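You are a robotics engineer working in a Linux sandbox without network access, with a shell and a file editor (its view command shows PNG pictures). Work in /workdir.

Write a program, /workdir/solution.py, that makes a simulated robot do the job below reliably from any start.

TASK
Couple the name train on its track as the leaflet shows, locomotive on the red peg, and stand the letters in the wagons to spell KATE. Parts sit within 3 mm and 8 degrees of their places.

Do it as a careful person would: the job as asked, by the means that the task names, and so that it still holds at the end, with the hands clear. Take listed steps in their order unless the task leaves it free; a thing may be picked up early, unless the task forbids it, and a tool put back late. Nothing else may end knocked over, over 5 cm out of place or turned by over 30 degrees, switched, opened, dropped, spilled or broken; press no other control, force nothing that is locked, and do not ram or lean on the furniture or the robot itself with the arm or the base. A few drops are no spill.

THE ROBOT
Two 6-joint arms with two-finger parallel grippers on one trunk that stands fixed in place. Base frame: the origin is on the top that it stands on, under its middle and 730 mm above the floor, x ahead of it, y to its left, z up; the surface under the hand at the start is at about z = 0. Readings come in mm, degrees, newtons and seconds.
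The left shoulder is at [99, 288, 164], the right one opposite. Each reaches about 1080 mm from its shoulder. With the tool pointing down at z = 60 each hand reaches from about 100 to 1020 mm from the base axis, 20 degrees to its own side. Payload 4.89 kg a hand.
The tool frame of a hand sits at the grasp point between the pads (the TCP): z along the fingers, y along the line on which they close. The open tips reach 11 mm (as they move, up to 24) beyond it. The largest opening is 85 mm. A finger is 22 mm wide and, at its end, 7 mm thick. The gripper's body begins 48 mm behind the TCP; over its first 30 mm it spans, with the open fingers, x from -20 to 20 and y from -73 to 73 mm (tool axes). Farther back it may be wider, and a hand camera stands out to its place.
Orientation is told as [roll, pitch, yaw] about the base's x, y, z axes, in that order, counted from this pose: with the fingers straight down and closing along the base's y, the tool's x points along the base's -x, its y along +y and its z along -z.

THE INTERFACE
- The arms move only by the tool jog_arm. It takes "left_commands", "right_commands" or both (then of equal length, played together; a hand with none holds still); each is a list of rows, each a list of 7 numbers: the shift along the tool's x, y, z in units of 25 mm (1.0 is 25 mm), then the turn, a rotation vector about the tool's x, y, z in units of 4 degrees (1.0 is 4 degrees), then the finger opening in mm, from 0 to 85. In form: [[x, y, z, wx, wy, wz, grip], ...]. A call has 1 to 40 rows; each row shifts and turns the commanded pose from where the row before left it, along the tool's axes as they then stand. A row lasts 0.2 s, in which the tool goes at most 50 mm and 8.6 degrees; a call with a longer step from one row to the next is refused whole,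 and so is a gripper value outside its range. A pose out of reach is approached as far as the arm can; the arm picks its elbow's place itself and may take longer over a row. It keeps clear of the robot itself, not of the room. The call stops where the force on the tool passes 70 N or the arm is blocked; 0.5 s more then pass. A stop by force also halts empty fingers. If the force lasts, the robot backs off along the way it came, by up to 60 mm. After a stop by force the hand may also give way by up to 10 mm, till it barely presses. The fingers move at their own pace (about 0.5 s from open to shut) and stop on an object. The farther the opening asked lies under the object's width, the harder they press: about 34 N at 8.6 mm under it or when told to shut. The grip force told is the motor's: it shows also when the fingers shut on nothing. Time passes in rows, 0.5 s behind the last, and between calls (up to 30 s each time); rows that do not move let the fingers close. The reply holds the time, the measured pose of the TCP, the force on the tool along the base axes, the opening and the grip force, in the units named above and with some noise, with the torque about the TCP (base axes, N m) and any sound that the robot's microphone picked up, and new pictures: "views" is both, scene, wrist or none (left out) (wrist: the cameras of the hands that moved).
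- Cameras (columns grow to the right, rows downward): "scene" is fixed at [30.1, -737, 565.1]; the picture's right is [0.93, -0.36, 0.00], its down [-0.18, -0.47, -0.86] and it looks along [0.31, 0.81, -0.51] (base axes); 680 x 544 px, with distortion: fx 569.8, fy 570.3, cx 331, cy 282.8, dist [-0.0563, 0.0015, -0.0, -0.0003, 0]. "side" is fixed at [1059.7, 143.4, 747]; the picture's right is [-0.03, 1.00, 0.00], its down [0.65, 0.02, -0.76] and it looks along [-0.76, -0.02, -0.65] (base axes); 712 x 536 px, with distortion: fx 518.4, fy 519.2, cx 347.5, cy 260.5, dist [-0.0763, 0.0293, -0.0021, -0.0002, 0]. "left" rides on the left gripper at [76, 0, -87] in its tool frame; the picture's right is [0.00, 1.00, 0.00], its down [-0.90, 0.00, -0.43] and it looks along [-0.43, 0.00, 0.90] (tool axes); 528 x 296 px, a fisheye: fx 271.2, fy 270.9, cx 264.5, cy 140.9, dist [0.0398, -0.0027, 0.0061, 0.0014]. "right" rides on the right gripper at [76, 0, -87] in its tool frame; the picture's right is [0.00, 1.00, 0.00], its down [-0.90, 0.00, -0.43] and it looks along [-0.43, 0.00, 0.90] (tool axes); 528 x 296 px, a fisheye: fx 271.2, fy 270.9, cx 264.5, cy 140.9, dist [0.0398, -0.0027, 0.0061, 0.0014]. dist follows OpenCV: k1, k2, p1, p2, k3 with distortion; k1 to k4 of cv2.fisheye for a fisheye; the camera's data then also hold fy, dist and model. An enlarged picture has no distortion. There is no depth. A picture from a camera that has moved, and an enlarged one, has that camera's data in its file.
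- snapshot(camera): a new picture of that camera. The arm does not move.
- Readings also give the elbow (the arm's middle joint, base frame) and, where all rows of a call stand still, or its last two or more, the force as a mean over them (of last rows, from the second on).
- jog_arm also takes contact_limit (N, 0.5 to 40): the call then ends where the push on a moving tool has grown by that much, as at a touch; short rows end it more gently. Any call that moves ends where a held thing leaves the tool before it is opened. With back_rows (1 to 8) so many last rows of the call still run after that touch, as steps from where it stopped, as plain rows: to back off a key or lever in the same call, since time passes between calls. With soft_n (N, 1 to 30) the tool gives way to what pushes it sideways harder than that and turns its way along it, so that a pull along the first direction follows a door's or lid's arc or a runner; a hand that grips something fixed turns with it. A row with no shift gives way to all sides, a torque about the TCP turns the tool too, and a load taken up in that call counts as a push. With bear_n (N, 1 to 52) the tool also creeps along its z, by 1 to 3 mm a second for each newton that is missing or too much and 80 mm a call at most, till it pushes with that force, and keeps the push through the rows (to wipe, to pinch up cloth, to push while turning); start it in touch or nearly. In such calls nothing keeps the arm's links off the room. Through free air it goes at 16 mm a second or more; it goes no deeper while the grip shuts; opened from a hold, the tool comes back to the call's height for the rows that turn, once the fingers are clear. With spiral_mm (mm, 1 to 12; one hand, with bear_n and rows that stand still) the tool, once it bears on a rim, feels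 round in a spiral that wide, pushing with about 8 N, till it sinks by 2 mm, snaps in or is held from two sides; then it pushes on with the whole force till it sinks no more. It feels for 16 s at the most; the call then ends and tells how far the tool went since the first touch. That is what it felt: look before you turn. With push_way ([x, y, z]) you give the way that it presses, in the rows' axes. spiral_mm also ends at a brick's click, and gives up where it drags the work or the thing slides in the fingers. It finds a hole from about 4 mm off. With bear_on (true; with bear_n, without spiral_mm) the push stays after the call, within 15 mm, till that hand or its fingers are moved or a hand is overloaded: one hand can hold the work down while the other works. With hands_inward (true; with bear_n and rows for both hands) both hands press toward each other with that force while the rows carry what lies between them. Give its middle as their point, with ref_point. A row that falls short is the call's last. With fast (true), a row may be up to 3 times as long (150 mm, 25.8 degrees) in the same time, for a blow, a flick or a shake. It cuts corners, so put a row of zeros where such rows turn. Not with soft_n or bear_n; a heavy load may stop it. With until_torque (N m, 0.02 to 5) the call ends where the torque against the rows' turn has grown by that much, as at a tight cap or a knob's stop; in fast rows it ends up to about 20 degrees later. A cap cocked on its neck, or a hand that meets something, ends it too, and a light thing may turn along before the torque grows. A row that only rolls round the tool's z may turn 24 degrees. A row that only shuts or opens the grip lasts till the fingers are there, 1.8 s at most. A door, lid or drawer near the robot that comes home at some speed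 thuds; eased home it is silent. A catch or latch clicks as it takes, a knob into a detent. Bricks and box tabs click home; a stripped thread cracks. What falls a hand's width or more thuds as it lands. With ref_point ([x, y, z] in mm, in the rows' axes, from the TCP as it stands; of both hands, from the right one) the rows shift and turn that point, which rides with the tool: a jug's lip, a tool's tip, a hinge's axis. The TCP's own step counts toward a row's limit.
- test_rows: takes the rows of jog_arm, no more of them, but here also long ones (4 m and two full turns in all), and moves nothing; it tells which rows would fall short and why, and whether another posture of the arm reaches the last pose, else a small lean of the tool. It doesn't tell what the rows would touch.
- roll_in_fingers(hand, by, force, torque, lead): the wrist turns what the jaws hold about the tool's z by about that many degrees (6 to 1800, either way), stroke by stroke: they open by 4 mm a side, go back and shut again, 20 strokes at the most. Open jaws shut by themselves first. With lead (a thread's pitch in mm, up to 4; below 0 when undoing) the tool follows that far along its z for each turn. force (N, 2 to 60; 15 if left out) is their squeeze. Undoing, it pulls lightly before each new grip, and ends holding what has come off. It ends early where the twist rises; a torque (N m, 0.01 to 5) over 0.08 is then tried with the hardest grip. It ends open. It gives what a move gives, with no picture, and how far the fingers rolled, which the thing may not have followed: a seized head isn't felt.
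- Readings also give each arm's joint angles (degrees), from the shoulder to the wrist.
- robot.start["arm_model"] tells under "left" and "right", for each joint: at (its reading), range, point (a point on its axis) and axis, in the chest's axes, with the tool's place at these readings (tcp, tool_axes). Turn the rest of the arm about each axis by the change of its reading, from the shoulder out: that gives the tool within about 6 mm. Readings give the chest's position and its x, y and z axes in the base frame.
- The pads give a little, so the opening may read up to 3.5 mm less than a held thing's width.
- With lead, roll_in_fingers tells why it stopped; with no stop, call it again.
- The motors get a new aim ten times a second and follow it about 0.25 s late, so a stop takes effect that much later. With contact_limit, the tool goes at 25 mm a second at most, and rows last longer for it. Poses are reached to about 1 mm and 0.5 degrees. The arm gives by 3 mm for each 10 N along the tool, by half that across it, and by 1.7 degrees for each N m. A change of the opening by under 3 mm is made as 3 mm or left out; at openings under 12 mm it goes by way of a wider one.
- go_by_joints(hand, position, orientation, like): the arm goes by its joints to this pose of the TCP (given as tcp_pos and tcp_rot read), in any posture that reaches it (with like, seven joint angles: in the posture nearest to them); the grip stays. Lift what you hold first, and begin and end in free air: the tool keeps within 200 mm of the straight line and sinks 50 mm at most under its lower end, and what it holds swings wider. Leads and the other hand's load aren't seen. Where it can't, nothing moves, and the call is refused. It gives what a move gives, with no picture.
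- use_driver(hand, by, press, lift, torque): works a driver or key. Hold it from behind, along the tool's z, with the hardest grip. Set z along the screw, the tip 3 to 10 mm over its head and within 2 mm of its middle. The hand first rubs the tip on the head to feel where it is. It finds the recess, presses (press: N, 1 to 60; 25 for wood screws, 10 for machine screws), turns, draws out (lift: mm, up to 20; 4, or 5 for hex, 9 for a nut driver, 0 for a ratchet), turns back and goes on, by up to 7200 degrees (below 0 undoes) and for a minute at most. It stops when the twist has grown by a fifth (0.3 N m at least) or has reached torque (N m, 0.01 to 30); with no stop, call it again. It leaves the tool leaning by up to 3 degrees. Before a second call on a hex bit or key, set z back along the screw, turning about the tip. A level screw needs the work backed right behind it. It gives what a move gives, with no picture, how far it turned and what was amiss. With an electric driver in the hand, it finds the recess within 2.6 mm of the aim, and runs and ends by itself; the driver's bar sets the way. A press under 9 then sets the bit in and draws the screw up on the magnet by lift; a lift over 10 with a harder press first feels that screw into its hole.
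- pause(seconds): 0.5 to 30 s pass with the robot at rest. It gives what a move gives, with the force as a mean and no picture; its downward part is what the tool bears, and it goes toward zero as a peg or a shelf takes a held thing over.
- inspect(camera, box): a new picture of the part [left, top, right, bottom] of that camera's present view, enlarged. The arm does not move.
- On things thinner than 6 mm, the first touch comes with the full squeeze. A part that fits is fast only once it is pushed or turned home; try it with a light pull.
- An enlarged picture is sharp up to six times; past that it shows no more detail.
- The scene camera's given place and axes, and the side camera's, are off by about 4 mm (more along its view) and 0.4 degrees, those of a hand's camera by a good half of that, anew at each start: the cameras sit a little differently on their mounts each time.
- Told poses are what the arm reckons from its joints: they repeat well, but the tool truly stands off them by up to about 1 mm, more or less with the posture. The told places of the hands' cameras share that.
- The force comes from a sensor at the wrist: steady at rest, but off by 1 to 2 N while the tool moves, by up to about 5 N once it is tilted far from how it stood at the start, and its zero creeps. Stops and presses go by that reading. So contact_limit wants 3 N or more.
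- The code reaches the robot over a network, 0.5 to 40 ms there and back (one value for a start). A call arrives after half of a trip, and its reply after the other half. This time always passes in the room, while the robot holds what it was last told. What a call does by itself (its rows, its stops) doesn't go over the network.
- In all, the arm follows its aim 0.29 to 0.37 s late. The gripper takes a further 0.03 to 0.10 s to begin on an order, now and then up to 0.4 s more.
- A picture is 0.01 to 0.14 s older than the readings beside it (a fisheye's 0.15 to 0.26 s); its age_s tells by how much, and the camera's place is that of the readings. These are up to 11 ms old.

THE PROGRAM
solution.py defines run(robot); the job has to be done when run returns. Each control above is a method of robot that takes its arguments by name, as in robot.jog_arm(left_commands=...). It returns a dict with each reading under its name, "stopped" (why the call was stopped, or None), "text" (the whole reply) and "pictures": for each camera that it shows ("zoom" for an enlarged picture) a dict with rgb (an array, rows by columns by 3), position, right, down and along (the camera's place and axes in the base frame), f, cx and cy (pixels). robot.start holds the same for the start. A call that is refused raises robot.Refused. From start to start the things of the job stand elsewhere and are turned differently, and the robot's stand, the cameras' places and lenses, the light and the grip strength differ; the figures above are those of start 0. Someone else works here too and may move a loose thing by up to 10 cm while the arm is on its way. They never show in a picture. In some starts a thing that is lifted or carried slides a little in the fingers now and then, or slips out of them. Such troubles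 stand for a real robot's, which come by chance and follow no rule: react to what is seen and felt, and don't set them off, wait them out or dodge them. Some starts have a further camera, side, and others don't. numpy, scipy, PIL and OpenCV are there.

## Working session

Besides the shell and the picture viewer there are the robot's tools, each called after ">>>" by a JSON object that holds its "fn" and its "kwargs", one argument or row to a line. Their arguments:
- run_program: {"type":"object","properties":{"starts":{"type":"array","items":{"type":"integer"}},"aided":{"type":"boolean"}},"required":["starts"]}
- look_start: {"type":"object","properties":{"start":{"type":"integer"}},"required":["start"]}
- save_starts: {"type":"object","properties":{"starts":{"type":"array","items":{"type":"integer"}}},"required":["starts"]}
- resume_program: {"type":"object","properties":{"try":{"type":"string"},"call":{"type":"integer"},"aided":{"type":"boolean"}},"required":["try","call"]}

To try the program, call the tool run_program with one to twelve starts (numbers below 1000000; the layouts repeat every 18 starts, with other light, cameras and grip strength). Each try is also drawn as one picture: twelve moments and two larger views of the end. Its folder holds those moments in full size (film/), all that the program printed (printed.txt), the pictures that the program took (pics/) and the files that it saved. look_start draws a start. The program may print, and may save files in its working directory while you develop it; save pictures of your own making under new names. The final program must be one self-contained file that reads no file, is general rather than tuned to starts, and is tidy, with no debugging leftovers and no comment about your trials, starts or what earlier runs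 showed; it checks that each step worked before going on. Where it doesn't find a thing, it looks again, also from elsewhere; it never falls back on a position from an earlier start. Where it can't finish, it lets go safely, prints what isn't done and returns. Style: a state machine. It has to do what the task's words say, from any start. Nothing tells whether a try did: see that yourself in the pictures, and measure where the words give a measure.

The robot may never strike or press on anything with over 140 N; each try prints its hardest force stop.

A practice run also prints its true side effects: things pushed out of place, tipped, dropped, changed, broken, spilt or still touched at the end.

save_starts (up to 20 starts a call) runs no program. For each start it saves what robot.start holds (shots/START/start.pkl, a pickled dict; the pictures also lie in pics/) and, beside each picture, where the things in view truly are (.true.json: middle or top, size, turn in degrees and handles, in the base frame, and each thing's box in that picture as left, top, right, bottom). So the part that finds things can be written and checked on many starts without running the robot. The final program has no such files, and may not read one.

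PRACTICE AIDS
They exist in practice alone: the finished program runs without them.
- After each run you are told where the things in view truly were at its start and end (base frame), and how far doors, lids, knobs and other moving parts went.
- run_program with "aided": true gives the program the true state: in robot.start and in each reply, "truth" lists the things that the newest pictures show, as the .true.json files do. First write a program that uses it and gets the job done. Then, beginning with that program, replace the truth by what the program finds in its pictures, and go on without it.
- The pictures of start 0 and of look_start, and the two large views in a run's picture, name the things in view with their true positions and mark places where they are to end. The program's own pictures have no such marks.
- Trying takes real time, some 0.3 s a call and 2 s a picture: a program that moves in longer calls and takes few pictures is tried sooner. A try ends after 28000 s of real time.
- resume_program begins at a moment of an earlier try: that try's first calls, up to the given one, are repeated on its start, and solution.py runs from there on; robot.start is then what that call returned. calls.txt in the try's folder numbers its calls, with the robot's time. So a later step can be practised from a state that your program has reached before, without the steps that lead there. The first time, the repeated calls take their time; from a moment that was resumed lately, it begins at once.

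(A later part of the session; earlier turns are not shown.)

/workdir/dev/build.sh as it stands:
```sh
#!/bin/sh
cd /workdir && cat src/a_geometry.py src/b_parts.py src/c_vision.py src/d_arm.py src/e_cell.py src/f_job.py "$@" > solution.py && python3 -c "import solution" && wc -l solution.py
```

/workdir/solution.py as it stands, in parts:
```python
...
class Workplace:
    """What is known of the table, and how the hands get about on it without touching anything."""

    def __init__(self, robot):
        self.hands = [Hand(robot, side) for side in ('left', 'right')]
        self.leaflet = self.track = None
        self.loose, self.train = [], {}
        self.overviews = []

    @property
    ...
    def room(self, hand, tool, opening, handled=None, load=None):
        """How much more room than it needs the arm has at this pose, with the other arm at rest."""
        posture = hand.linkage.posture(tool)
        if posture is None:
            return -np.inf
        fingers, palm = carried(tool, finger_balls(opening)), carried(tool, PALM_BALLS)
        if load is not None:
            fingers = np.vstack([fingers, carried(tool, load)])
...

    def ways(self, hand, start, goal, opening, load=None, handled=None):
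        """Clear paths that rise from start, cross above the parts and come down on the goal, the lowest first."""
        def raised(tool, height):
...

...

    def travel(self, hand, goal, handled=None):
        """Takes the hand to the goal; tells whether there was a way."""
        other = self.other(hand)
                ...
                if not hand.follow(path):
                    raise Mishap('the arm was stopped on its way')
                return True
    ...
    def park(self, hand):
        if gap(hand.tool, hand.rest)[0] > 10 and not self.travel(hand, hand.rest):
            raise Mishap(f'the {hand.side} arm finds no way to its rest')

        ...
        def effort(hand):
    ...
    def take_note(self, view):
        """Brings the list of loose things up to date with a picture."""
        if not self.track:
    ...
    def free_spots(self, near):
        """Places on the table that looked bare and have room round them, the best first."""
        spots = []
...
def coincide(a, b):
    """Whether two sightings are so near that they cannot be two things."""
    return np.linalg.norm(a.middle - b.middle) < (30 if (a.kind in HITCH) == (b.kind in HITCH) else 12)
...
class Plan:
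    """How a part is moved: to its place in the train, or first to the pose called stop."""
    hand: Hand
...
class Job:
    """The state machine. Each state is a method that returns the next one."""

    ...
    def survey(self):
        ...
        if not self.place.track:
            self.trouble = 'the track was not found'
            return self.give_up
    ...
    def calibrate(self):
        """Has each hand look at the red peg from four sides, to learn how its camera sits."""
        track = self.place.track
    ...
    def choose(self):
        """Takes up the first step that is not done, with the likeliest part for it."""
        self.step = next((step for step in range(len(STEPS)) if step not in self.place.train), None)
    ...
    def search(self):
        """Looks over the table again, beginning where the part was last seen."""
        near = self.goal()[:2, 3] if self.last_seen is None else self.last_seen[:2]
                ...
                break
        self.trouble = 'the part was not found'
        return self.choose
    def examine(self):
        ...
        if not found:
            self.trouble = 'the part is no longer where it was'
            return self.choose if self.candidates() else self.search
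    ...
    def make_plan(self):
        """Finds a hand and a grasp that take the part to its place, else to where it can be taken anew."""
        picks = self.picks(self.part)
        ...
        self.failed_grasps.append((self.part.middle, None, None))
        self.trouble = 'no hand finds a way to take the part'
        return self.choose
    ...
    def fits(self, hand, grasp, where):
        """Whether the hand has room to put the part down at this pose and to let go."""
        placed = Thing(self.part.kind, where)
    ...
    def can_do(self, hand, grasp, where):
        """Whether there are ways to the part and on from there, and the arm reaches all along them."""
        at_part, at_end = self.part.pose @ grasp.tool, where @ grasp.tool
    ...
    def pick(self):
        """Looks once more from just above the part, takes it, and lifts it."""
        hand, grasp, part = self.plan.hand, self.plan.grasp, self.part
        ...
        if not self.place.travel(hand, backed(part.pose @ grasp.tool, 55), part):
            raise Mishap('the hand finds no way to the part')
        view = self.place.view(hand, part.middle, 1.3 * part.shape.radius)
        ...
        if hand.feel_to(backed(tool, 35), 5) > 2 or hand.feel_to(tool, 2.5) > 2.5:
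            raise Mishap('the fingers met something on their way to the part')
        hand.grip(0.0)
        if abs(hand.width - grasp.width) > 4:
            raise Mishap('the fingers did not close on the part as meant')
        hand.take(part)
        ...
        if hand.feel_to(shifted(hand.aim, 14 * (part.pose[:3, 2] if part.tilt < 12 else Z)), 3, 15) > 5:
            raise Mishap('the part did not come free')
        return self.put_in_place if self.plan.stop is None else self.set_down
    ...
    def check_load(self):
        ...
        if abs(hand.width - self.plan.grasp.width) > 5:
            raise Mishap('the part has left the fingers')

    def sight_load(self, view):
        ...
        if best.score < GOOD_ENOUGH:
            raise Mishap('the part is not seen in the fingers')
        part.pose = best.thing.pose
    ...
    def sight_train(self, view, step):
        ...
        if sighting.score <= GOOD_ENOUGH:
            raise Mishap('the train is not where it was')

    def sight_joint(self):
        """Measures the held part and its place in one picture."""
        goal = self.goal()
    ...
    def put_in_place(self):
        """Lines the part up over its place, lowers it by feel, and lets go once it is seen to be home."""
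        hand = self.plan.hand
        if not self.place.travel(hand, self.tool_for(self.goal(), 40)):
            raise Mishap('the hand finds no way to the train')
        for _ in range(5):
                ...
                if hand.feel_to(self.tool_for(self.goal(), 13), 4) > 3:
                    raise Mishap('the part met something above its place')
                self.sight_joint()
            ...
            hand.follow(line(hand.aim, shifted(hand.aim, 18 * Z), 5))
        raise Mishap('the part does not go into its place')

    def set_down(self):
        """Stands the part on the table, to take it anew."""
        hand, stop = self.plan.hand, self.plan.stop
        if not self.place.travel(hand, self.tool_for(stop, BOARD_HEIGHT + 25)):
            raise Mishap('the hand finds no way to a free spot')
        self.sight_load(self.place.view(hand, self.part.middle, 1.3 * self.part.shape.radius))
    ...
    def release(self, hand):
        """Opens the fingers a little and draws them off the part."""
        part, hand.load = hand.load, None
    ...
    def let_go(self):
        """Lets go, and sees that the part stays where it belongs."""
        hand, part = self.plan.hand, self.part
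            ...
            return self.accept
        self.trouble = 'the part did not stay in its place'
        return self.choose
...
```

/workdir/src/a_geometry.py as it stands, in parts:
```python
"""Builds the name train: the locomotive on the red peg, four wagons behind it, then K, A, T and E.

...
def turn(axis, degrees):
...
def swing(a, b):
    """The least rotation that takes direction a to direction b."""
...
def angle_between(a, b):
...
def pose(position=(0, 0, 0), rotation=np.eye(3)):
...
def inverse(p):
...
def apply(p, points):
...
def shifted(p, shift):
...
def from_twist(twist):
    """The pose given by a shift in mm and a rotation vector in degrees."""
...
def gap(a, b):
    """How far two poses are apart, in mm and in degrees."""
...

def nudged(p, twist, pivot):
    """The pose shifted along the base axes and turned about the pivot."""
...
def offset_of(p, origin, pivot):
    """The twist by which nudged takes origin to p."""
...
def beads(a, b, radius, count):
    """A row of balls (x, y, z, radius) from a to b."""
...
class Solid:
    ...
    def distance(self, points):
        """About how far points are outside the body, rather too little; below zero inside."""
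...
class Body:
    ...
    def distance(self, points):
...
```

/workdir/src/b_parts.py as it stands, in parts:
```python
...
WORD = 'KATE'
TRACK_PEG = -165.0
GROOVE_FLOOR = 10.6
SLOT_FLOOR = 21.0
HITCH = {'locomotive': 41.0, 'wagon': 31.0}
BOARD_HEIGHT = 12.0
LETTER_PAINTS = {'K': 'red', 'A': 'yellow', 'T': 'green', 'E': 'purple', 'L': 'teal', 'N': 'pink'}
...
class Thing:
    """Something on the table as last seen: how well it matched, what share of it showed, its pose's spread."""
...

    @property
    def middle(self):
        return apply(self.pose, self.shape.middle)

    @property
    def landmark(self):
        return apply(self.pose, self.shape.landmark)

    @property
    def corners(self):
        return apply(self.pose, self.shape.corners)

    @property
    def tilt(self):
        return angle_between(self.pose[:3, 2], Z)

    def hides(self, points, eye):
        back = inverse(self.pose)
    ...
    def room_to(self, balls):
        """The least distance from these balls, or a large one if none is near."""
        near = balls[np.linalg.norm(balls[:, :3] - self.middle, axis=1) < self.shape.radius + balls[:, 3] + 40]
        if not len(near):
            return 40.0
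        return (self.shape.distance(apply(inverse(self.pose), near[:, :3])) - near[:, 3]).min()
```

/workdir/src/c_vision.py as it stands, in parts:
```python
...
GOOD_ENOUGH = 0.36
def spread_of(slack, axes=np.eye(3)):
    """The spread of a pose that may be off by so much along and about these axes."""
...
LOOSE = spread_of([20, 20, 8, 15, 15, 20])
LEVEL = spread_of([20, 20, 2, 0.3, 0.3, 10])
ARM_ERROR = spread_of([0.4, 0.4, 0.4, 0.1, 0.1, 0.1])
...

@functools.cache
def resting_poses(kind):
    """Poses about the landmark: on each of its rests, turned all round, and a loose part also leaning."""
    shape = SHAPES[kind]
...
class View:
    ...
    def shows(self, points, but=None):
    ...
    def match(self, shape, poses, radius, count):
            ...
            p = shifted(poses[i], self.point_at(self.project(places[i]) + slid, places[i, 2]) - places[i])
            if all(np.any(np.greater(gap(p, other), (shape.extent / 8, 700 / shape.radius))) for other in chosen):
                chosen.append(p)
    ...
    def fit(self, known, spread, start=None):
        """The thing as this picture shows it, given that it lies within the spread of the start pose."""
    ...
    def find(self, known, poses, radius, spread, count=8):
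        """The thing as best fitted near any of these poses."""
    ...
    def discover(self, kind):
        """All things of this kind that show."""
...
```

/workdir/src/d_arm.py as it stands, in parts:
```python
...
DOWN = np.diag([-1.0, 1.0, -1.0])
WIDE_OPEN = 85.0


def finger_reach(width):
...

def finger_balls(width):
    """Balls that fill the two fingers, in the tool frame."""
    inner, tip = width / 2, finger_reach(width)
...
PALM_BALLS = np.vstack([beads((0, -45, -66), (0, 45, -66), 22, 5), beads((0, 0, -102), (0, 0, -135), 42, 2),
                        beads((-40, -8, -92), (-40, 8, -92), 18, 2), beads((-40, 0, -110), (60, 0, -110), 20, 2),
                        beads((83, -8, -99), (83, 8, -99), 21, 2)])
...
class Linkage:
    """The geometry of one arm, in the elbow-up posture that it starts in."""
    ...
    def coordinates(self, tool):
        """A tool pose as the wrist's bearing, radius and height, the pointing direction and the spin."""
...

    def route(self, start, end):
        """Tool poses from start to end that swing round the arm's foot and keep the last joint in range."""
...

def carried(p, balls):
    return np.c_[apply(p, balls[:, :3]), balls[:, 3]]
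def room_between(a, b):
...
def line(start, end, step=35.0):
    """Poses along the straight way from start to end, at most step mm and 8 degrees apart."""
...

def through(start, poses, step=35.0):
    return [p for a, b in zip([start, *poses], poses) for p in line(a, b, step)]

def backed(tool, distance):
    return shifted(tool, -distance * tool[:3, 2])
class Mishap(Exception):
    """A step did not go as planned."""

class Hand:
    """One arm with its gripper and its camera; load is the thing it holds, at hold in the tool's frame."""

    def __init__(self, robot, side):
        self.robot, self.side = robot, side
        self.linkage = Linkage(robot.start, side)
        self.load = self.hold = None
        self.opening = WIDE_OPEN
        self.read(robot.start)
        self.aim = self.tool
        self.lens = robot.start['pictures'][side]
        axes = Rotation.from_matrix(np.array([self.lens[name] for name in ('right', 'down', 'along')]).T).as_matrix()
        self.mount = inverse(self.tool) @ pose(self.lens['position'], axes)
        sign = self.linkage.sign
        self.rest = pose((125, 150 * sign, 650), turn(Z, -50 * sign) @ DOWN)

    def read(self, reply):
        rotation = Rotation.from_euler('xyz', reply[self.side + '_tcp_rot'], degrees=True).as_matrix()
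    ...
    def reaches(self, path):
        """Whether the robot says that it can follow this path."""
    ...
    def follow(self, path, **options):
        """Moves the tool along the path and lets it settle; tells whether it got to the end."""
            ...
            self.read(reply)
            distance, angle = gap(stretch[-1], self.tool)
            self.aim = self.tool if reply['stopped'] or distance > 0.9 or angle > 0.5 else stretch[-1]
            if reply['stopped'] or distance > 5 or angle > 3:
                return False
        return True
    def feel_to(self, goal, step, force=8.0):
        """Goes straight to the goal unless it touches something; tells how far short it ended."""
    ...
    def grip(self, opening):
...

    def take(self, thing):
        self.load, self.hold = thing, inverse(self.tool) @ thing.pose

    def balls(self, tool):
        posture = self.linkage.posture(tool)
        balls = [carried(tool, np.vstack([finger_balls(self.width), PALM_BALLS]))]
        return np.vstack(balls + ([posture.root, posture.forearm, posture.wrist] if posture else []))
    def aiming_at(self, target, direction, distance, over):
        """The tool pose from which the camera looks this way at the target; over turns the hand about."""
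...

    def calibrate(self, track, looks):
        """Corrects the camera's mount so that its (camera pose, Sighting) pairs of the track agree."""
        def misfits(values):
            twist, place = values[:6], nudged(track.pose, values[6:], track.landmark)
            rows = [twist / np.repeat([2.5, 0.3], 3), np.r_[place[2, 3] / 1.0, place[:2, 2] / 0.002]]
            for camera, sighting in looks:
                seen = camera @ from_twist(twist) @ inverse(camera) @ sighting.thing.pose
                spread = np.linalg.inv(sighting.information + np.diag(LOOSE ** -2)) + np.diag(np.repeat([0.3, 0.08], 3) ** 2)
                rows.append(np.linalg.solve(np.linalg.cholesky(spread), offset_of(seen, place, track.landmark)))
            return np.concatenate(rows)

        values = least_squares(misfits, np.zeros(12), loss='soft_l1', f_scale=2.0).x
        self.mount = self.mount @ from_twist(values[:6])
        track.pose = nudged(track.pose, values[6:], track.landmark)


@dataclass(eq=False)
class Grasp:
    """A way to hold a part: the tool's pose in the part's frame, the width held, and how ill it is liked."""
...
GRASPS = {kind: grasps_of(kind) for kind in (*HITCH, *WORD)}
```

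```bash
cd /workdir && python - <<'EOF'
import re
p='src/d_arm.py'; s=open(p).read()
s=s.replace('''def finger_balls(width):
    """Balls''','''@functools.cache
def finger_balls(width):
    """Balls''')
old=s[s.index('    def route(self, start, end):'):s.index('def carried(p, balls):')]
new='''    def effort(self, start, end):
        """About how many rows the way from start to end takes."""
        change = np.abs(self.coordinates(end) - self.coordinates(start))
        return max(gap(start, end)[0] / LONGEST_ROW[0], np.degrees(change[[0, 3, 4, 5, 6]].sum()) / LONGEST_ROW[1])

    def route(self, start, end):
        """Tool poses from start to end that swing round the arm's foot and keep the last joint in range."""
        stations = np.linspace(self.coordinates(start), self.coordinates(end), int(4 * self.effort(start, end)) + 2)
        poses = [start, *map(self.tool_pose, stations[1:-1]), end]
        poses = [p for a, b in zip(poses, poses[1:]) for p in line(a, b)]
        kept = [start]
        for here, following in zip(poses, poses[1:]):
            if not within(kept[-1], following, *LONGEST_ROW):
                kept.append(here)
        return kept[1:] + [end]


'''
s=s.replace(old,new)
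s=s.replace('''WIDE_OPEN = 85.0
''','''WIDE_OPEN = 85.0
LONGEST_ROW = (46.0, 8.2)
''')
old=s[s.index('def through(start'):s.index('def backed(')]
s=s.replace(old,'')
old=s[s.index('class Hand:'):s.index('    def read(self, reply):')]
new='''class Hand:
    """One arm with its gripper and its camera; load is the thing it holds, at hold in the tool's frame."""

    def __init__(self, robot, side):
        self.robot, self.side = robot, side
        self.linkage = Linkage(robot.start, side)
        self.load = self.hold = None
        self.opening = WIDE_OPEN
        self.read(robot.start)
        self.aim = self.tool
        self.lens = robot.start['pictures'][side]
        axes = Rotation.from_matrix(np.array([self.lens[name] for name in ('right', 'down', 'along')]).T).as_matrix()
        self.mount = inverse(self.tool) @ pose(self.lens['position'], axes)
        self.rest = pose((125, 150 * self.linkage.sign, 650), turn(Z, -50 * self.linkage.sign) @ DOWN)
        self.balls_at_rest = self.balls(self.rest)

'''
s=s.replace(old,new)
s=s.replace('''            distance, angle = gap(stretch[-1], self.tool)
            self.aim = self.tool if reply['stopped'] or distance > 0.9 or angle > 0.5 else stretch[-1]
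            if reply['stopped'] or distance > 5 or angle > 3:
''','''            self.aim = stretch[-1] if within(stretch[-1], self.tool, 0.9, 0.5) and not reply['stopped'] else self.tool
            if reply['stopped'] or not within(stretch[-1], self.tool, 5, 3):
''')
s=s.replace('''    def take(self, thing):
        self.load, self.hold = thing, inverse(self.tool) @ thing.pose
''','''    def take(self, thing, hold):
        self.load, self.hold, thing.pose = thing, hold, self.tool @ hold
''')
s=s.replace('finger_balls(self.width), PALM_BALLS]))]','finger_balls(round(self.width)), PALM_BALLS]))]')
old=s[s.index('    def calibrate(self, track, looks):'):s.index('@dataclass(eq=False)\nclass Grasp')]
new='''    def calibrate(self, track, looks):
        """Corrects the camera's mount and the track's pose so that these (camera pose, track as seen) agree."""
        def misfits(values):
            twist, place = values[:6], nudged(track.pose, values[6:], track.landmark)
            rows = [twist / np.repeat([2.5, 0.3], 3), np.r_[place[2, 3] / 0.6, place[:2, 2] / 0.002]]
            for camera, seen in looks:
                corrected = camera @ from_twist(twist) @ inverse(camera) @ seen.pose
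                scale = np.linalg.cholesky(seen.spread + ARM_ERROR / 2)
                rows.append(np.linalg.solve(scale, offset_of(corrected, place, track.landmark)))
            return np.concatenate(rows)

        values = least_squares(misfits, np.zeros(12), loss='soft_l1', f_scale=2.0).x
        self.mount = self.mount @ from_twist(values[:6])
        track.pose = nudged(track.pose, values[6:], track.landmark)


'''
s=s.replace(old,new)
open(p,'w').write(s)

p='src/a_geometry.py'; s=open(p).read()
s=s.replace('''def nudged(p, twist, pivot):''','''def within(a, b, distance, angle):
    return np.all(np.less_equal(gap(a, b), (distance, angle)))


def nudged(p, twist, pivot):''')
open(p,'w').write(s)
p='src/c_vision.py'; s=open(p).read()
s=s.replace("if all(np.any(np.greater(gap(p, other), (shape.extent / 8, 700 / shape.radius))) for other in chosen):","if not any(within(p, other, shape.extent / 8, 700 / shape.radius) for other in chosen):")
open(p,'w').write(s)
p='src/b_parts.py'; s=open(p).read()
s=s.replace('''    @property
    def tilt(self):
        return angle_between(self.pose[:3, 2], Z)
''','''    @property
    def tilt(self):
        return angle_between(self.pose[:3, 2], Z)

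    @property
    def heading(self):
        return np.degrees(np.arctan2(self.pose[1, 0], self.pose[0, 0]))

    @property
    def balls(self):
        """Small balls along its edges."""
        return np.insert(apply(self.pose, self.shape.edges[::25]), 3, 2.0, axis=1)

    def half_turned(self):
        """Its pose with the two ends exchanged."""
        return self.pose @ pose(rotation=turn(Z, 180))
''')
s=s.replace('''        """The least distance from these balls, or a large one if none is near."""
        near = balls[np.linalg.norm(balls[:, :3] - self.middle, axis=1) < self.shape.radius + balls[:, 3] + 40]
        if not len(near):
            return 40.0
        return (self.shape.distance(apply(inverse(self.pose), near[:, :3])) - near[:, 3]).min()''','''        """The least distance from these balls, up to 40 mm."""
        near = balls[np.linalg.norm(balls[:, :3] - self.middle, axis=1) < self.shape.radius + balls[:, 3] + 40]
        if not len(near):
            return 40.0
        return min(40.0, (self.shape.distance(apply(inverse(self.pose), near[:, :3])) - near[:, 3]).min())''')
open(p,'w').write(s)
EOF
cat > src/e_cell.py <<'EOF'


# ------------------------------------------------------------------------------------- train

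STEPS = ['locomotive'] + ['wagon'] * len(WORD) + list(WORD)
TRACK_SLACK = [1.0, 1.0, 0.7, 0.15, 0.1, 0.25]
PLAY = [1.5, 0.7, 0.3, 0.4, 0.3, 1.2]


class Train:
    """The track and the parts that are in their places on it, by the number of their step."""

    def __init__(self, track):
        self.track, self.anchor, self.parts = track, track.pose, {}

    @staticmethod
    def step_before(step):
        """The step whose part the one of this step is joined to; below zero for the track."""
        return step - (len(WORD) if STEPS[step] in WORD else 1)

    def is_ready_for(self, step):
        return step not in self.parts and (step == 0 or self.step_before(step) in self.parts)

    def goal(self, step):
        """Where the part of a step belongs: on the track with its ring on the last peg, or in its wagon's slot."""
        support = self.parts.get(self.step_before(step))
        if STEPS[step] in WORD:
            return support.pose @ pose(SLOT_FLOOR * Z)
        ring = np.array([TRACK_PEG + 2 * sum(HITCH[kind] for kind in STEPS[:step]), 0, GROOVE_FLOOR])
        if support:
            peg_at = apply(inverse(self.track.pose) @ support.pose, HITCH[support.kind] * X)
            ring[:2] = np.clip(ring[0], peg_at[0] - 0.3, peg_at[0] + 0.3), peg_at[1] / 2
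        return self.track.pose @ pose(ring + HITCH[STEPS[step]] * X)

    def is_home(self, step, part):
        return within(self.goal(step), part.pose, 2.0, 5)

    def move_to(self, where):
        """Takes the track, with all that is on it, to be at this pose."""
        change = where @ inverse(self.track.pose)
        for thing in (self.track, *self.parts.values()):
            thing.pose = change @ thing.pose

    def sight(self, view, step):
        """Measures the track and what the part of this step is joined to; tells whether they are as known."""
        axes, before = self.anchor[:3, :3], self.step_before(step)
        seen = view.fit(self.track, spread_of(TRACK_SLACK, axes), self.anchor)
        found = seen.merit > GOOD_ENOUGH
        if found:
            self.move_to(seen.pose)
        if before in self.parts:
            seen = view.fit(self.parts[before], spread_of(PLAY, axes), self.goal(before))
            if seen.merit > GOOD_ENOUGH:
                self.parts[before].pose = seen.pose
            found = seen.merit > GOOD_ENOUGH or found and seen.shown < 0.3
        return found

    def shows_home(self, view, step, part):
        """Whether the picture shows this part in the place of this step."""
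        self.sight(view, step)
        seen = view.fit(part, spread_of([1.5, 1.5, 1.5, 2, 2, 2]), self.goal(step))
        if seen.merit > GOOD_ENOUGH:
            part.pose = seen.pose
        return seen.merit > GOOD_ENOUGH and self.is_home(step, part)

    def take_out(self, step):
        """Strikes a part from the train, with all that is joined to it; returns these parts."""
        joined = [later for later in self.parts if self.step_before(later) == step]
        return [self.parts.pop(step)] + [part for later in joined for part in self.take_out(later)]


# --------------------------------------------------------------------------------- workplace

TRAVEL_HEIGHT = 92.0
ALL_ROUND = np.arange(0, 360, 30)
FIRST_VIEWS = [(445, 0), (215, 0), (215, 210), (445, 210), (445, 420), (215, 420),
               (445, -210), (215, -210), (215, -420), (445, -420)]
FURTHER_VIEWS = list(itertools.product((100, 330, 570), range(-525, 526, 210)))
SPOTS = list(itertools.product(range(180, 560, 30), range(-420, 421, 30)))


class Workplace:
    """What is known of the table, and how the hands get about on it without touching anything."""

    def __init__(self, robot):
        self.hands = [Hand(robot, side) for side in ('left', 'right')]
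        self.leaflet = self.train = None
        self.loose = []
        self.clutter = {}
        self.used_eyes = []

    @property
    def fixtures(self):
        train = [self.train.track, *self.train.parts.values()] if self.train else []
        return train + ([self.leaflet] if self.leaflet else [])

    @property
    def loads(self):
        return [hand.load for hand in self.hands if hand.load]

    def other(self, hand):
        return self.hands[hand is self.hands[0]]

    def room(self, hand, tool, opening, handled=None, load=(), absent=None):
        """How much more room than it needs the arm has at this pose, with the other arm at rest.

        The fingers may touch the handled thing, and the absent one counts as gone; load holds the
        balls of what is carried, in the tool's frame.
        """
        posture = hand.linkage.posture(tool)
        if posture is None:
            return -np.inf
        fingers, palm = carried(tool, np.vstack([finger_balls(round(opening)), *load])), carried(tool, PALM_BALLS)
        gripper, arm = np.vstack([fingers, palm]), np.vstack([palm, posture.wrist, posture.forearm])
        rooms = [room_between(gripper, posture.root) - 22, room_between(posture.wrist, posture.root) - 30,
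                 room_between(np.vstack([fingers, arm]), self.other(hand).balls_at_rest) - 25,
                 room_between(gripper, posture.forearm), (arm[:, 2] - arm[:, 3]).min() - BOARD_HEIGHT - 10]
        for thing in self.fixtures + self.loose:
            if thing is not absent:
                rooms.append(thing.room_to(arm) - (9 if thing is self.leaflet else 6))
                if thing is not handled:
                    rooms.append(thing.room_to(fingers) - (5 if thing is self.leaflet else 1))
        return min(rooms)

    def ways(self, hand, start, goal, opening, handled=None, load=(), absent=None):
        """Clear paths that rise from start, cross above the parts and come down on the goal, the lowest first."""
        def raised(tool, height):
            balls = carried(tool, np.vstack([finger_balls(round(opening)), PALM_BALLS, *load]))
            return shifted(tool, max(0.0, height - (balls[:, 2] - balls[:, 3]).min()) * Z)

        def is_clear(path, least, load):
            return all(self.room(hand, tool, opening, handled, load, absent) >= least for tool in path)

        if hand.linkage.posture(goal) is None:
            return
        leaving, arriving = (min(0.0, self.room(hand, tool, opening, handled, (), absent) - 1) for tool in (start, goal))
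        for height in TRAVEL_HEIGHT + np.array([8, 50, 130, 220, 320]):
            up, over = raised(start, height), raised(goal, height)
            rise, cross, sink = line(start, up), hand.linkage.route(up, over), line(over, goal)
            if (all(raised(tool, TRAVEL_HEIGHT)[2, 3] == tool[2, 3] for tool in cross)
                    and is_clear(cross, min(leaving, arriving), load) and is_clear(rise, leaving, ()) and is_clear(sink, arriving, ())):
                yield rise + [up] + cross + [over] + sink

    def travel(self, hand, goal, handled=None):
        """Takes the hand to the goal; tells whether there was a way."""
        other = self.other(hand)
        if goal is not hand.rest:
            self.park(other)
        load = [carried(inverse(hand.tool), hand.load.balls)] if hand.load else []
        for path in self.ways(hand, hand.aim, goal, max(hand.width, hand.opening), handled, load):
            apart = min(room_between(hand.balls(tool), other.balls(other.tool)) for tool in path[::-2])
            if apart > 10 and hand.reaches(path):
                if not hand.follow(path):
                    raise Mishap('the arm was stopped on its way')
                return True
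        return False

    def park(self, hand):
        if not within(hand.tool, hand.rest, 10, 10) and not self.travel(hand, hand.rest):
            raise Mishap(f'the {hand.side} arm finds no way to its rest')

    def view(self, hand, target, radius):
        return hand.view(target, radius, self.fixtures + self.loads)

    def look(self, target, radius, distance, slant, bearings=ALL_ROUND, hands=None):
        """Goes to see the target from one of these bearings, by choice from a new place; returns a View or None."""
        def hand_effort(hand):
            at_rest = within(hand.tool, hand.rest, 10, 10)
            return np.linalg.norm(target - hand.linkage.foot) + 250 * at_rest + 1000 * bool(hand.load)

        def tool_effort(tool):
            used = sum(np.linalg.norm(eye - (tool @ hand.mount)[:3, 3]) < 50 for eye in self.used_eyes)
            return hand.linkage.effort(hand.aim, tool) + angle_between(tool[:3, 2], -Z) / 4 + 50 * used

        for hand in hands or sorted(self.hands, key=hand_effort):
            directions = [turn(Z, bearing) @ turn(Y, slant) @ -Z for bearing in bearings]
            tools = [hand.aiming_at(target, direction, distance, over) for direction in directions for over in (False, True)]
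            tools = (tool for tool in sorted(tools, key=tool_effort) if self.sees(hand, tool, target))
            for tool in itertools.islice(tools, 5):
                if not hand.load and hand.opening < WIDE_OPEN and hand.tool[2, 3] > TRAVEL_HEIGHT + 25:
                    hand.opening = WIDE_OPEN
                if self.travel(hand, tool):
                    if not hand.load and hand.opening < WIDE_OPEN:
                        hand.grip(WIDE_OPEN)
                    self.used_eyes.append((hand.tool @ hand.mount)[:3, 3])
                    return self.view(hand, target, radius)
        return None

    def sees(self, hand, tool, target):
        """Whether the hand has room at this pose, and a free sight of the target from there."""
        if self.room(hand, tool, WIDE_OPEN) < 12:
            return False
        sight = beads((tool @ hand.mount)[:3, 3], target, 10, 20)
        arms = np.vstack([hand.linkage.posture(tool).root, self.other(hand).balls_at_rest])
        return room_between(sight, arms) > 0 and not (self.leaflet and self.leaflet.room_to(sight) < 0)

    def overlook(self, place, slant=18):
        """Takes note of all that lies round this place on the table; returns the track if it shows."""
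        view = self.look(np.r_[place, 20.0], 175, 450, slant)
        if not view:
            return None
        self.take_note(view)
        for spot in SPOTS:
            clutter = view.clutter(np.r_[spot, BOARD_HEIGHT / 2], 55)
            if clutter is not None:
                self.clutter[spot] = clutter
        return max(view.discover('track'), key=lambda track: track.merit, default=None)

    def take_note(self, view):
        """Brings the list of loose things up to date with a picture."""
        shown = [thing for thing in self.loose if view.shows(thing.corners).mean() > 0.9]
        self.loose = [thing for thing in self.loose if thing not in shown]
        again = [view.find(thing, [thing.pose], 8, LOOSE / 4, 1) for thing in shown]
        found = [thing for kind in (*HITCH, *LETTER_PAINTS) for thing in view.discover(kind)]
        taken = self.loads + (list(self.train.parts.values()) if self.train else [])
        for thing in sorted(found + again, key=lambda thing: -thing.merit):
            rivals = [old for old in self.loose if coincide(old, thing) or old.kind == thing.kind != 'wagon']
            if (thing.merit > 0.7 * GOOD_ENOUGH and all(old.merit < thing.merit for old in rivals)
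                    and not any(coincide(thing, part) for part in taken)):
                self.loose = [old for old in self.loose if old not in rivals] + [thing]

    def free_spots(self, near):
        """Places on the table that looked bare and have room round them, the best first."""
        spots = [spot for spot, clutter in self.clutter.items() if clutter < 0.03
                 and all(thing.room_to(np.array([[*spot, 25, 35]])) > 30 for thing in self.fixtures + self.loose)]
        return sorted(spots, key=lambda spot: np.linalg.norm(spot - near[:2]) + 1e4 * self.clutter[spot])


def coincide(a, b):
    """Whether two sightings are so near that they cannot be two things."""
    return np.linalg.norm(a.middle - b.middle) < (30 if (a.kind in HITCH) == (b.kind in HITCH) else 12)


# ---------------------------------------------------------------------------------- planning

HOVER = 55.0


@dataclass
class Plan:
    """How a part is moved: to its place in the train, or first to the pose called stop."""
    hand: Hand
    grasp: Grasp
    stop: np.ndarray = None


class Planner:
    """Chooses the hand and the grasp for a part; tried lists (where the part lay, hand, grasp) of earlier plans."""

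    def __init__(self, place, part, tried):
        self.place, self.part = place, part
        self.tried = [(hand, grasp) for middle, hand, grasp in tried if np.linalg.norm(middle - part.middle) < 15]

    def plan(self, goal):
        """A way to the goal, else to a stop from which it can be reached; with no goal, to any free spot."""
        picks = self.picks(self.part.pose, self.part)
        direct = [] if goal is None else self.direct(picks, goal)
        plans = itertools.chain(direct, itertools.islice(self.indirect(picks, goal), 16))
        return next((plan for plan in plans if self.can_do(plan, goal if plan.stop is None else plan.stop)), None)

    def picks(self, where, handled=None):
        """The hands and grasps that have room at the part in this pose, with what speaks against each."""
        picks = []
        for hand, grasp in itertools.product(self.place.hands, GRASPS[self.part.kind]):
            room = self.room_at(hand, grasp, where, grasp.opening, handled)
            if room >= 0:
                cost = grasp.cost + 3 * self.tried.count((hand, grasp)) + 2 * max(0, 1 - room / 8)
                picks.append((cost + self.strain(hand, where @ grasp.tool), hand, grasp))
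        return sorted(picks, key=lambda pick: pick[0])

    def room_at(self, hand, grasp, where, opening, handled=None):
        """The least room that the hand has in coming to the part in this pose and closing on it."""
        tool = where @ grasp.tool
        tips, bottom = carried(tool, finger_balls(grasp.width)), apply(where, self.part.shape.corners)[:, 2].min()
        if angle_between(tool[:3, 2], -Z) > 64 or (tips[:, 2] - tips[:, 3]).min() < bottom + 0.5:
            return -np.inf
        room = np.inf
        for back, width in ((0, grasp.width), (0, opening), (HOVER / 2, opening), (HOVER, opening)):
            if room >= 0:
                room = min(room, self.place.room(hand, backed(tool, back), width, handled, (), None if handled else self.part))
        return room

    @staticmethod
    def strain(hand, tool):
        return 6 * max(0, hand.linkage.posture(tool).stretch - 0.6) + max(0, angle_between(tool[:3, 2], -Z) - 25) / 20

    def fits(self, hand, grasp, where):
        """Whether the hand has room to put the part down at this pose and to let go."""
        return self.room_at(hand, grasp, where, grasp.width + 10) >= 0

    def direct(self, picks, goal):
        picks = [(cost + self.strain(hand, goal @ grasp.tool), hand, grasp) for cost, hand, grasp in picks if self.fits(hand, grasp, goal)]
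        return [Plan(hand, grasp) for _, hand, grasp in sorted(picks, key=lambda pick: pick[0])[:12]]

    def indirect(self, picks, goal=None):
        """Plans that stand the part on a free spot: upright if it can be, else on its side."""
        part, shape = self.part, self.part.shape
        spots = self.place.free_spots(part.middle if goal is None else (part.middle + goal[:3, 3]) / 2)[:12]
        for up in shape.rests[:1 if part.tilt < 135 else 3]:
            level = swing(part.pose[:3, :3] @ up, Z) @ part.pose[:3, :3]
            for spot, yaw in itertools.product(spots, (0, 45, -45, 90, -90, 135, -135, 180)):
                rotation = turn(Z, yaw) @ level
                stop = pose(np.r_[spot, 0] - rotation @ shape.middle, rotation)
                stop[2, 3] -= apply(stop, shape.corners)[:, 2].min()
                plans = [Plan(hand, grasp, stop) for _, hand, grasp in picks[:10] if self.fits(hand, grasp, stop)]
                if plans and (goal is None or up[2] < 0.9 or self.direct(self.picks(stop), goal)):
                    yield from plans[:2]

    def can_do(self, plan, where):
        """Whether there are ways to the part and on from there, and the arm reaches all along them."""
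        hand, grasp, part = plan.hand, plan.grasp, self.part
        at_part, at_end = part.pose @ grasp.tool, where @ grasp.tool
        above, load = backed(at_part, HOVER), [carried(inverse(at_part), part.balls)]
        there = next(self.place.ways(hand, hand.aim, above, grasp.opening, part), None)
        onward = there and next(self.place.ways(hand, at_part, at_end, grasp.width, None, load, part), None)
        if not onward:
            return False
        self.place.park(self.place.other(hand))
        return hand.reaches(there + line(above, at_part) + onward)
EOF
cat > src/f_job.py <<'EOF'


# --------------------------------------------------------------------------------------- job

TRIES_PER_STEP = 12
SEARCHES_PER_STEP = 3
MOST_MISHAPS = 30
GRIPPED = [0.8, 0.3, 0.6, 0.6, 0.8, 0.5]
SLIPPED = [6, 0.5, 6, 3, 12, 1.5]
NUDGES = [(0, 0), (0, 0), (1, 0), (-1, 0), (0, 0.9), (0, -0.9)]


class Job:
    """The state machine. Each state is a method that returns the next one."""

    def __init__(self, robot):
        self.robot, self.place = robot, Workplace(robot)
        self.step = self.part = self.plan = self.hold = self.last_seen = self.reading = None
        self.tries, self.searches = Counter(), Counter()
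        self.tried, self.troubles = [], {}
        self.mishaps, self.inspected, self.calibrated = 0, False, []

    @property
    def train(self):
        return self.place.train

    def run(self):
        state = self.begin
        while state:
            try:
                state = state()
            except (Mishap, self.robot.Refused) as mishap:
                self.troubles[self.step] = str(mishap)
                self.mishaps += 1
                state = self.recover if self.mishaps < MOST_MISHAPS else self.finish

    # Getting to know the table

    def begin(self):
        """Lifts the hands above all that stands on the table."""
        for hand in self.place.hands:
            hand.follow(line(hand.aim, shifted(hand.aim, max(0.0, 400 - hand.aim[2, 3]) * Z)))
        return self.survey if self.place.leaflet else self.find_leaflet

    def find_leaflet(self):
        """Finds the leaflet's stand, which the arms have to keep clear of."""
        best = Thing('leaflet', None)
        for y, slant in ((0, 40), (-120, 32), (120, 32), (-300, 36), (300, 36)):
            view = self.place.look(np.array([590.0, y, 110]), 330, 600, slant, (180, 165, 195))
            if view:
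                poses = [pose((x, y + aside, 0), turn(Z, yaw))
                         for x in range(400, 651, 30) for aside in range(-200, 201, 50) for yaw in range(-120, -55, 5)]
                best = max(best, view.find(Thing('leaflet', None), poses, 30, LEVEL), key=lambda thing: thing.merit)
            if best.merit > 0.6:
                break
        self.place.leaflet = best if best.merit > 0.3 else None
        return self.survey

    def survey(self):
        """Looks over the table for the parts and the track."""
        tracks = [track for track in map(self.place.overlook, FIRST_VIEWS) if track]
        track = max(tracks, key=lambda track: track.merit, default=None) or self.find_track(np.array(FIRST_VIEWS[0]))
        if not track:
            self.troubles[self.step] = 'the track was not found'
            return self.finish
        self.place.train = Train(track)
        return self.calibrate

    def find_track(self, near):
        return next(filter(None, (self.place.overlook(spot, 28) for spot in views_round(near))), None)

    def calibrate(self):
        """Has each hand look at the red peg from four sides, to learn how its camera sits."""
        track = self.train.track
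        for hand in self.place.hands[::-1]:
            looks = []
            for bearing in (0, 90, 180, 270):
                view = self.place.look(apply(track.pose, (TRACK_PEG + 25, 0, 14)), 70, 230, 24, bearing + np.array([-20, 0, 20]), [hand])
                seen = view and view.find(track, [track.pose], 12, spread_of([20, 20, 6, 1, 1, 3]), 1)
                if seen and seen.merit > 0.5:
                    looks.append((view.camera, seen))
            if looks:
                hand.calibrate(track, looks)
                self.calibrated.append(hand)
        if not self.calibrated:
            raise Mishap('the track is not where it was')
        self.train.anchor = track.pose
        return self.choose

    # Fetching a part

    def choose(self):
        """Takes up the first step that is not done, with the likeliest part for it."""
        steps = [step for step in range(len(STEPS)) if self.train.is_ready_for(step)
                 and self.tries[step] < TRIES_PER_STEP and self.searches[step] < SEARCHES_PER_STEP]
        if not steps:
            return self.finish if self.inspected else self.inspect
        self.step = steps[0]
        self.tries[self.step] += 1
        self.part = min(self.candidates(), key=self.awkwardness, default=None)
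        if not self.part:
            return self.search
        placed = Thing(self.part.kind, self.train.goal(self.step))
        in_the_way = [thing for thing in self.place.loose
                      if thing is not self.part and thing.kind in STEPS and thing.room_to(placed.balls) < 1]
        self.part = max(in_the_way, key=lambda thing: thing.middle[2], default=self.part)
        return self.examine

    def candidates(self):
        return [thing for thing in self.place.loose if thing.kind == STEPS[self.step]]

    def awkwardness(self, part):
        failures = sum(np.linalg.norm(middle - part.middle) < 15 for middle, _, _ in self.tried)
        return np.linalg.norm(part.middle - self.train.goal(self.step)[:3, 3]) + 300 * failures + 1500 * max(0, 0.55 - part.merit)

    def search(self):
        """Looks over the table again, beginning where the part was last seen."""
        for spot in views_round(self.train.track.middle if self.last_seen is None else self.last_seen):
            self.place.overlook(spot, 22 + 6 * self.searches[self.step])
            if self.candidates():
                return self.choose
        self.searches[self.step] += 1
        self.troubles[self.step] = 'the part was not found'
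        return self.choose

    def examine(self):
        """Looks at the part and its neighbours from near by, if it can from before one of its sides."""
        old, self.last_seen = self.part, self.part.middle
        bearings = old.heading + np.array([50, 70, 110, 130, 230, 250, 290, 310]) if old.tilt < 45 else ALL_ROUND
        view = self.place.look(old.middle, 105, 280, 36, bearings) or self.place.look(old.middle, 105, 330, 20)
        if not view:
            self.tried.append((old.middle, None, None))
            self.troubles[self.step] = 'no hand finds a way to look at the part'
            return self.choose
        self.place.loose.remove(old)
        self.place.take_note(view, old)
        near = [thing for thing in self.place.loose if thing.kind == old.kind and np.linalg.norm(thing.middle - old.middle) < 25]
        if not near or near[0].merit < GOOD_ENOUGH:
            self.tried.append((old.middle, None, None))
            self.troubles[self.step] = 'the part is no longer where it was'
            return self.choose
        self.part = near[0]
        self.settle_reading()
        return self.accept if self.is_wanted() and self.train.is_home(self.step, self.part) else self.make_plan

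    def settle_reading(self):
        """A and T look the same from both sides; they are taken to face the way that K did."""
        part = self.part
        if part.kind == WORD[0] and self.reading is None:
            self.reading = part.pose[:3, 0]
        elif part.kind in 'AT':
            at_home = np.linalg.norm(part.pose[:3, 3] - self.train.goal(self.step)[:3, 3]) < 5
            if part.pose[:3, 0] @ (self.train.anchor[:3, 0] if at_home or self.reading is None else self.reading) < 0:
                part.pose = part.half_turned()

    def is_wanted(self):
        """Whether the part is one for this step, and not just in the way."""
        return self.part.kind == STEPS[self.step]

    def make_plan(self):
        """Finds a hand and a grasp that take the part to its place, else to where it can be taken anew."""
        self.plan = Planner(self.place, self.part, self.tried).plan(self.train.goal(self.step) if self.is_wanted() else None)
        if self.plan:
            self.tried.append((self.part.middle, self.plan.hand, self.plan.grasp))
            return self.pick
        self.tried.append((self.part.middle, None, None))
        self.troubles[self.step] = 'no hand finds a way to take the part'
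        return self.choose

    def pick(self):
        """Looks once more from just above the part, takes it, and lifts it."""
        hand, grasp, part = self.plan.hand, self.plan.grasp, self.part
        hand.opening = grasp.opening
        if not self.place.travel(hand, backed(part.pose @ grasp.tool, HOVER), part):
            raise Mishap('the hand finds no way to the part')
        view = self.place.view(hand, part.middle, 1.3 * part.shape.radius)
        seen = view.find(part, [part.pose, part.half_turned()][:1 + (part.kind == 'wagon')], 10, LOOSE / 4, 2)
        if seen.merit < GOOD_ENOUGH or not within(seen.pose, part.pose, 7, 8):
            self.troubles[self.step] = 'the part is no longer where it was'
            return self.examine if self.tries[self.step] < TRIES_PER_STEP else self.choose
        joined = view.fit(part, part.spread + ARM_ERROR)
        part.pose = (joined if joined.merit > seen.merit - 0.06 else seen).pose
        tool = part.pose @ grasp.tool
        self.inspected = False
        if hand.feel_to(backed(tool, 35), 5) > 2 or hand.feel_to(tool, 2.5) > 2.5:
            raise Mishap('the fingers met something on their way to the part')
        hand.grip(0.0)
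        if abs(hand.width - grasp.width) > 4:
            raise Mishap('the fingers did not close on the part as meant')
        self.hold = inverse(grasp.tool)
        hand.take(part, self.hold)
        self.place.loose.remove(part)
        if hand.feel_to(shifted(hand.aim, 14 * (part.pose[:3, 2] if part.tilt < 12 else Z)), 3, 15) > 5 and self.has_load():
            self.release(hand)
            raise Mishap('the part did not come free')
        self.check_load()
        return self.put_in_place if self.plan.stop is None else self.set_down

    # Putting it down

    def has_load(self):
        return bool(self.plan and self.plan.hand.load) and abs(self.plan.hand.width - self.plan.grasp.width) < 5

    def check_load(self):
        if not self.has_load():
            raise Mishap('the part has left the fingers')

    def sight_load(self, view):
        """Measures how the part sits in the fingers: about as it was gripped, unless it has slid."""
        hand, part = self.plan.hand, self.part
        self.check_load()
        axes, gripped = hand.tool[:3, :3], hand.tool @ self.hold
        poses = [nudged(gripped, np.r_[depth * axes[:, 2], pitch * axes[:, 1]], part.landmark)
                 for pitch in range(-30, 31, 6) for depth in (0, 6)]
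        seen, slid = view.fit(part, spread_of(GRIPPED, axes), gripped), view.find(part, poses, 10, spread_of(SLIPPED, axes), 5)
        if slid.merit > max(seen.merit + 0.04, GOOD_ENOUGH):
            seen, self.hold = slid, inverse(hand.tool) @ slid.pose
        if seen.merit < GOOD_ENOUGH:
            raise Mishap('the part is not seen in the fingers')
        hand.take(part, inverse(hand.tool) @ seen.pose)

    def sight_joint(self):
        """Measures the held part and its place in one picture."""
        joint = apply(self.train.goal(self.step), (-HITCH[self.part.kind] / 2, 0, 15) if self.part.kind in HITCH else (0, 0, 5))
        view = self.place.view(self.plan.hand, (joint + self.part.middle) / 2, 62)
        self.sight_load(view)
        if not self.train.sight(view, self.step):
            raise Mishap('the train is not where it was')

    def tool_for(self, where, height=0.0):
        return shifted(where @ inverse(self.plan.hand.hold), height * Z)

    def put_in_place(self):
        """Lines the part up over its place, lowers it by feel, and lets go once it is seen to be home."""
        hand = self.plan.hand
        if not self.place.travel(hand, self.tool_for(self.train.goal(self.step), 40)):
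            raise Mishap('the hand finds no way to the train')
        self.sight_joint()
        for nudge in NUDGES:
            self.line_up(pose((*nudge, 0)))
            depth = hand.tool[2, 3] - self.tool_for(self.train.goal(self.step), -0.8)[2, 3]
            hand.feel_to(shifted(hand.aim, -depth * Z), 1.2)
            self.sight_joint()
            if self.train.is_home(self.step, self.part):
                return self.let_go
            hand.follow(line(hand.aim, shifted(hand.aim, 15 * Z), 5))
            self.sight_joint()
        raise Mishap('the part does not go into its place')

    def line_up(self, nudge):
        """Brings the part to just above its place."""
        hand = self.plan.hand
        for _ in range(4):
            above = self.tool_for(self.train.goal(self.step) @ nudge, 13)
            if np.linalg.norm((above - hand.tool)[:2, 3]) < 0.55 and within(above, hand.tool, 2, 0.8):
                return
            if hand.feel_to(above @ inverse(hand.tool) @ hand.aim, 4) > 3:
                raise Mishap('the part met something above its place')
            self.sight_joint()

    def let_go(self):
        """Lets go, and sees that the part stays where it belongs."""
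        hand, part = self.plan.hand, self.part
        self.release(hand)
        view = self.place.view(hand, part.middle, 70)
        view.blockers.append(part)
        if self.train.shows_home(view, self.step, part):
            return self.accept
        self.troubles[self.step] = 'the part did not stay in its place'
        return self.choose

    def accept(self):
        self.place.loose.remove(self.part)
        self.train.parts[self.step] = self.part
        self.tried, self.place.used_eyes, self.last_seen = [], [], None
        return self.choose

    def set_down(self):
        """Stands the part on the table, to take it anew."""
        hand, stop = self.plan.hand, self.plan.stop
        if not self.place.travel(hand, self.tool_for(stop, BOARD_HEIGHT + 25)):
            raise Mishap('the hand finds no way to a free spot')
        with contextlib.suppress(Mishap):
            self.sight_load(self.place.view(hand, self.part.middle, 1.3 * self.part.shape.radius))
        self.check_load()
        hand.feel_to(self.tool_for(stop, BOARD_HEIGHT + 5), 4)
        hand.feel_to(self.tool_for(stop, -3), 1.2, 4)
        self.release(hand)
        return self.choose

    def release(self, hand):
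        """Opens the fingers a little and draws them off the part."""
        part, hand.load = hand.load, None
        if part:
            part.merit, self.last_seen = 1.0, part.middle
            self.place.loose.append(part)
        hand.grip(min(max(hand.width + 10, hand.opening), WIDE_OPEN))
        hand.feel_to(backed(hand.aim, 50), 5, 15)

    # Setting things right, and ending

    def recover(self):
        """Frees the hands after a mishap; looks at the train if it may have been touched or moved."""
        if not self.train:
            return self.begin
        near_train = False
        for hand in self.place.hands:
            hand.follow([hand.aim])
            near_train |= self.train.track.room_to(np.array([[*hand.tool[:2, 3], 10, 60]])) < 0 and hand.tool[2, 3] < 250
            if hand.load and not self.has_load():
                hand.load, self.last_seen = None, hand.tool[:3, 3]
            if hand.tool[2, 3] < TRAVEL_HEIGHT and hand.load:
                hand.feel_to(shifted(hand.aim, 30 * Z), 5, 15)
            elif hand.tool[2, 3] < TRAVEL_HEIGHT:
                self.release(hand)
        return self.inspect if near_train or not self.calibrated else self.resume

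    def resume(self):
        """Goes on after a mishap: with a part still in hand, one more try at its place or else to a free spot."""
        if not self.has_load():
            return self.choose if self.calibrated else self.calibrate
        self.tries[self.step] += 1
        hand, grasp = self.plan.hand, self.plan.grasp
        if self.plan.stop is None and self.tried.count((None, hand, grasp)) == 0 and self.train.is_ready_for(self.step):
            return self.put_in_place
        return self.put_aside

    def inspect(self):
        return self.finish

    def finish(self):
        for hand in self.place.hands:
            self.place.park(hand)
        return None


def views_round(place):
    """This place, then all places from which the table is looked over, the nearest first."""
    return [place[:2], *sorted(FIRST_VIEWS + FURTHER_VIEWS, key=lambda spot: np.linalg.norm(spot - place[:2]))]


def run(robot):
    Job(robot).run()
EOF
```

```text
(no output)
```

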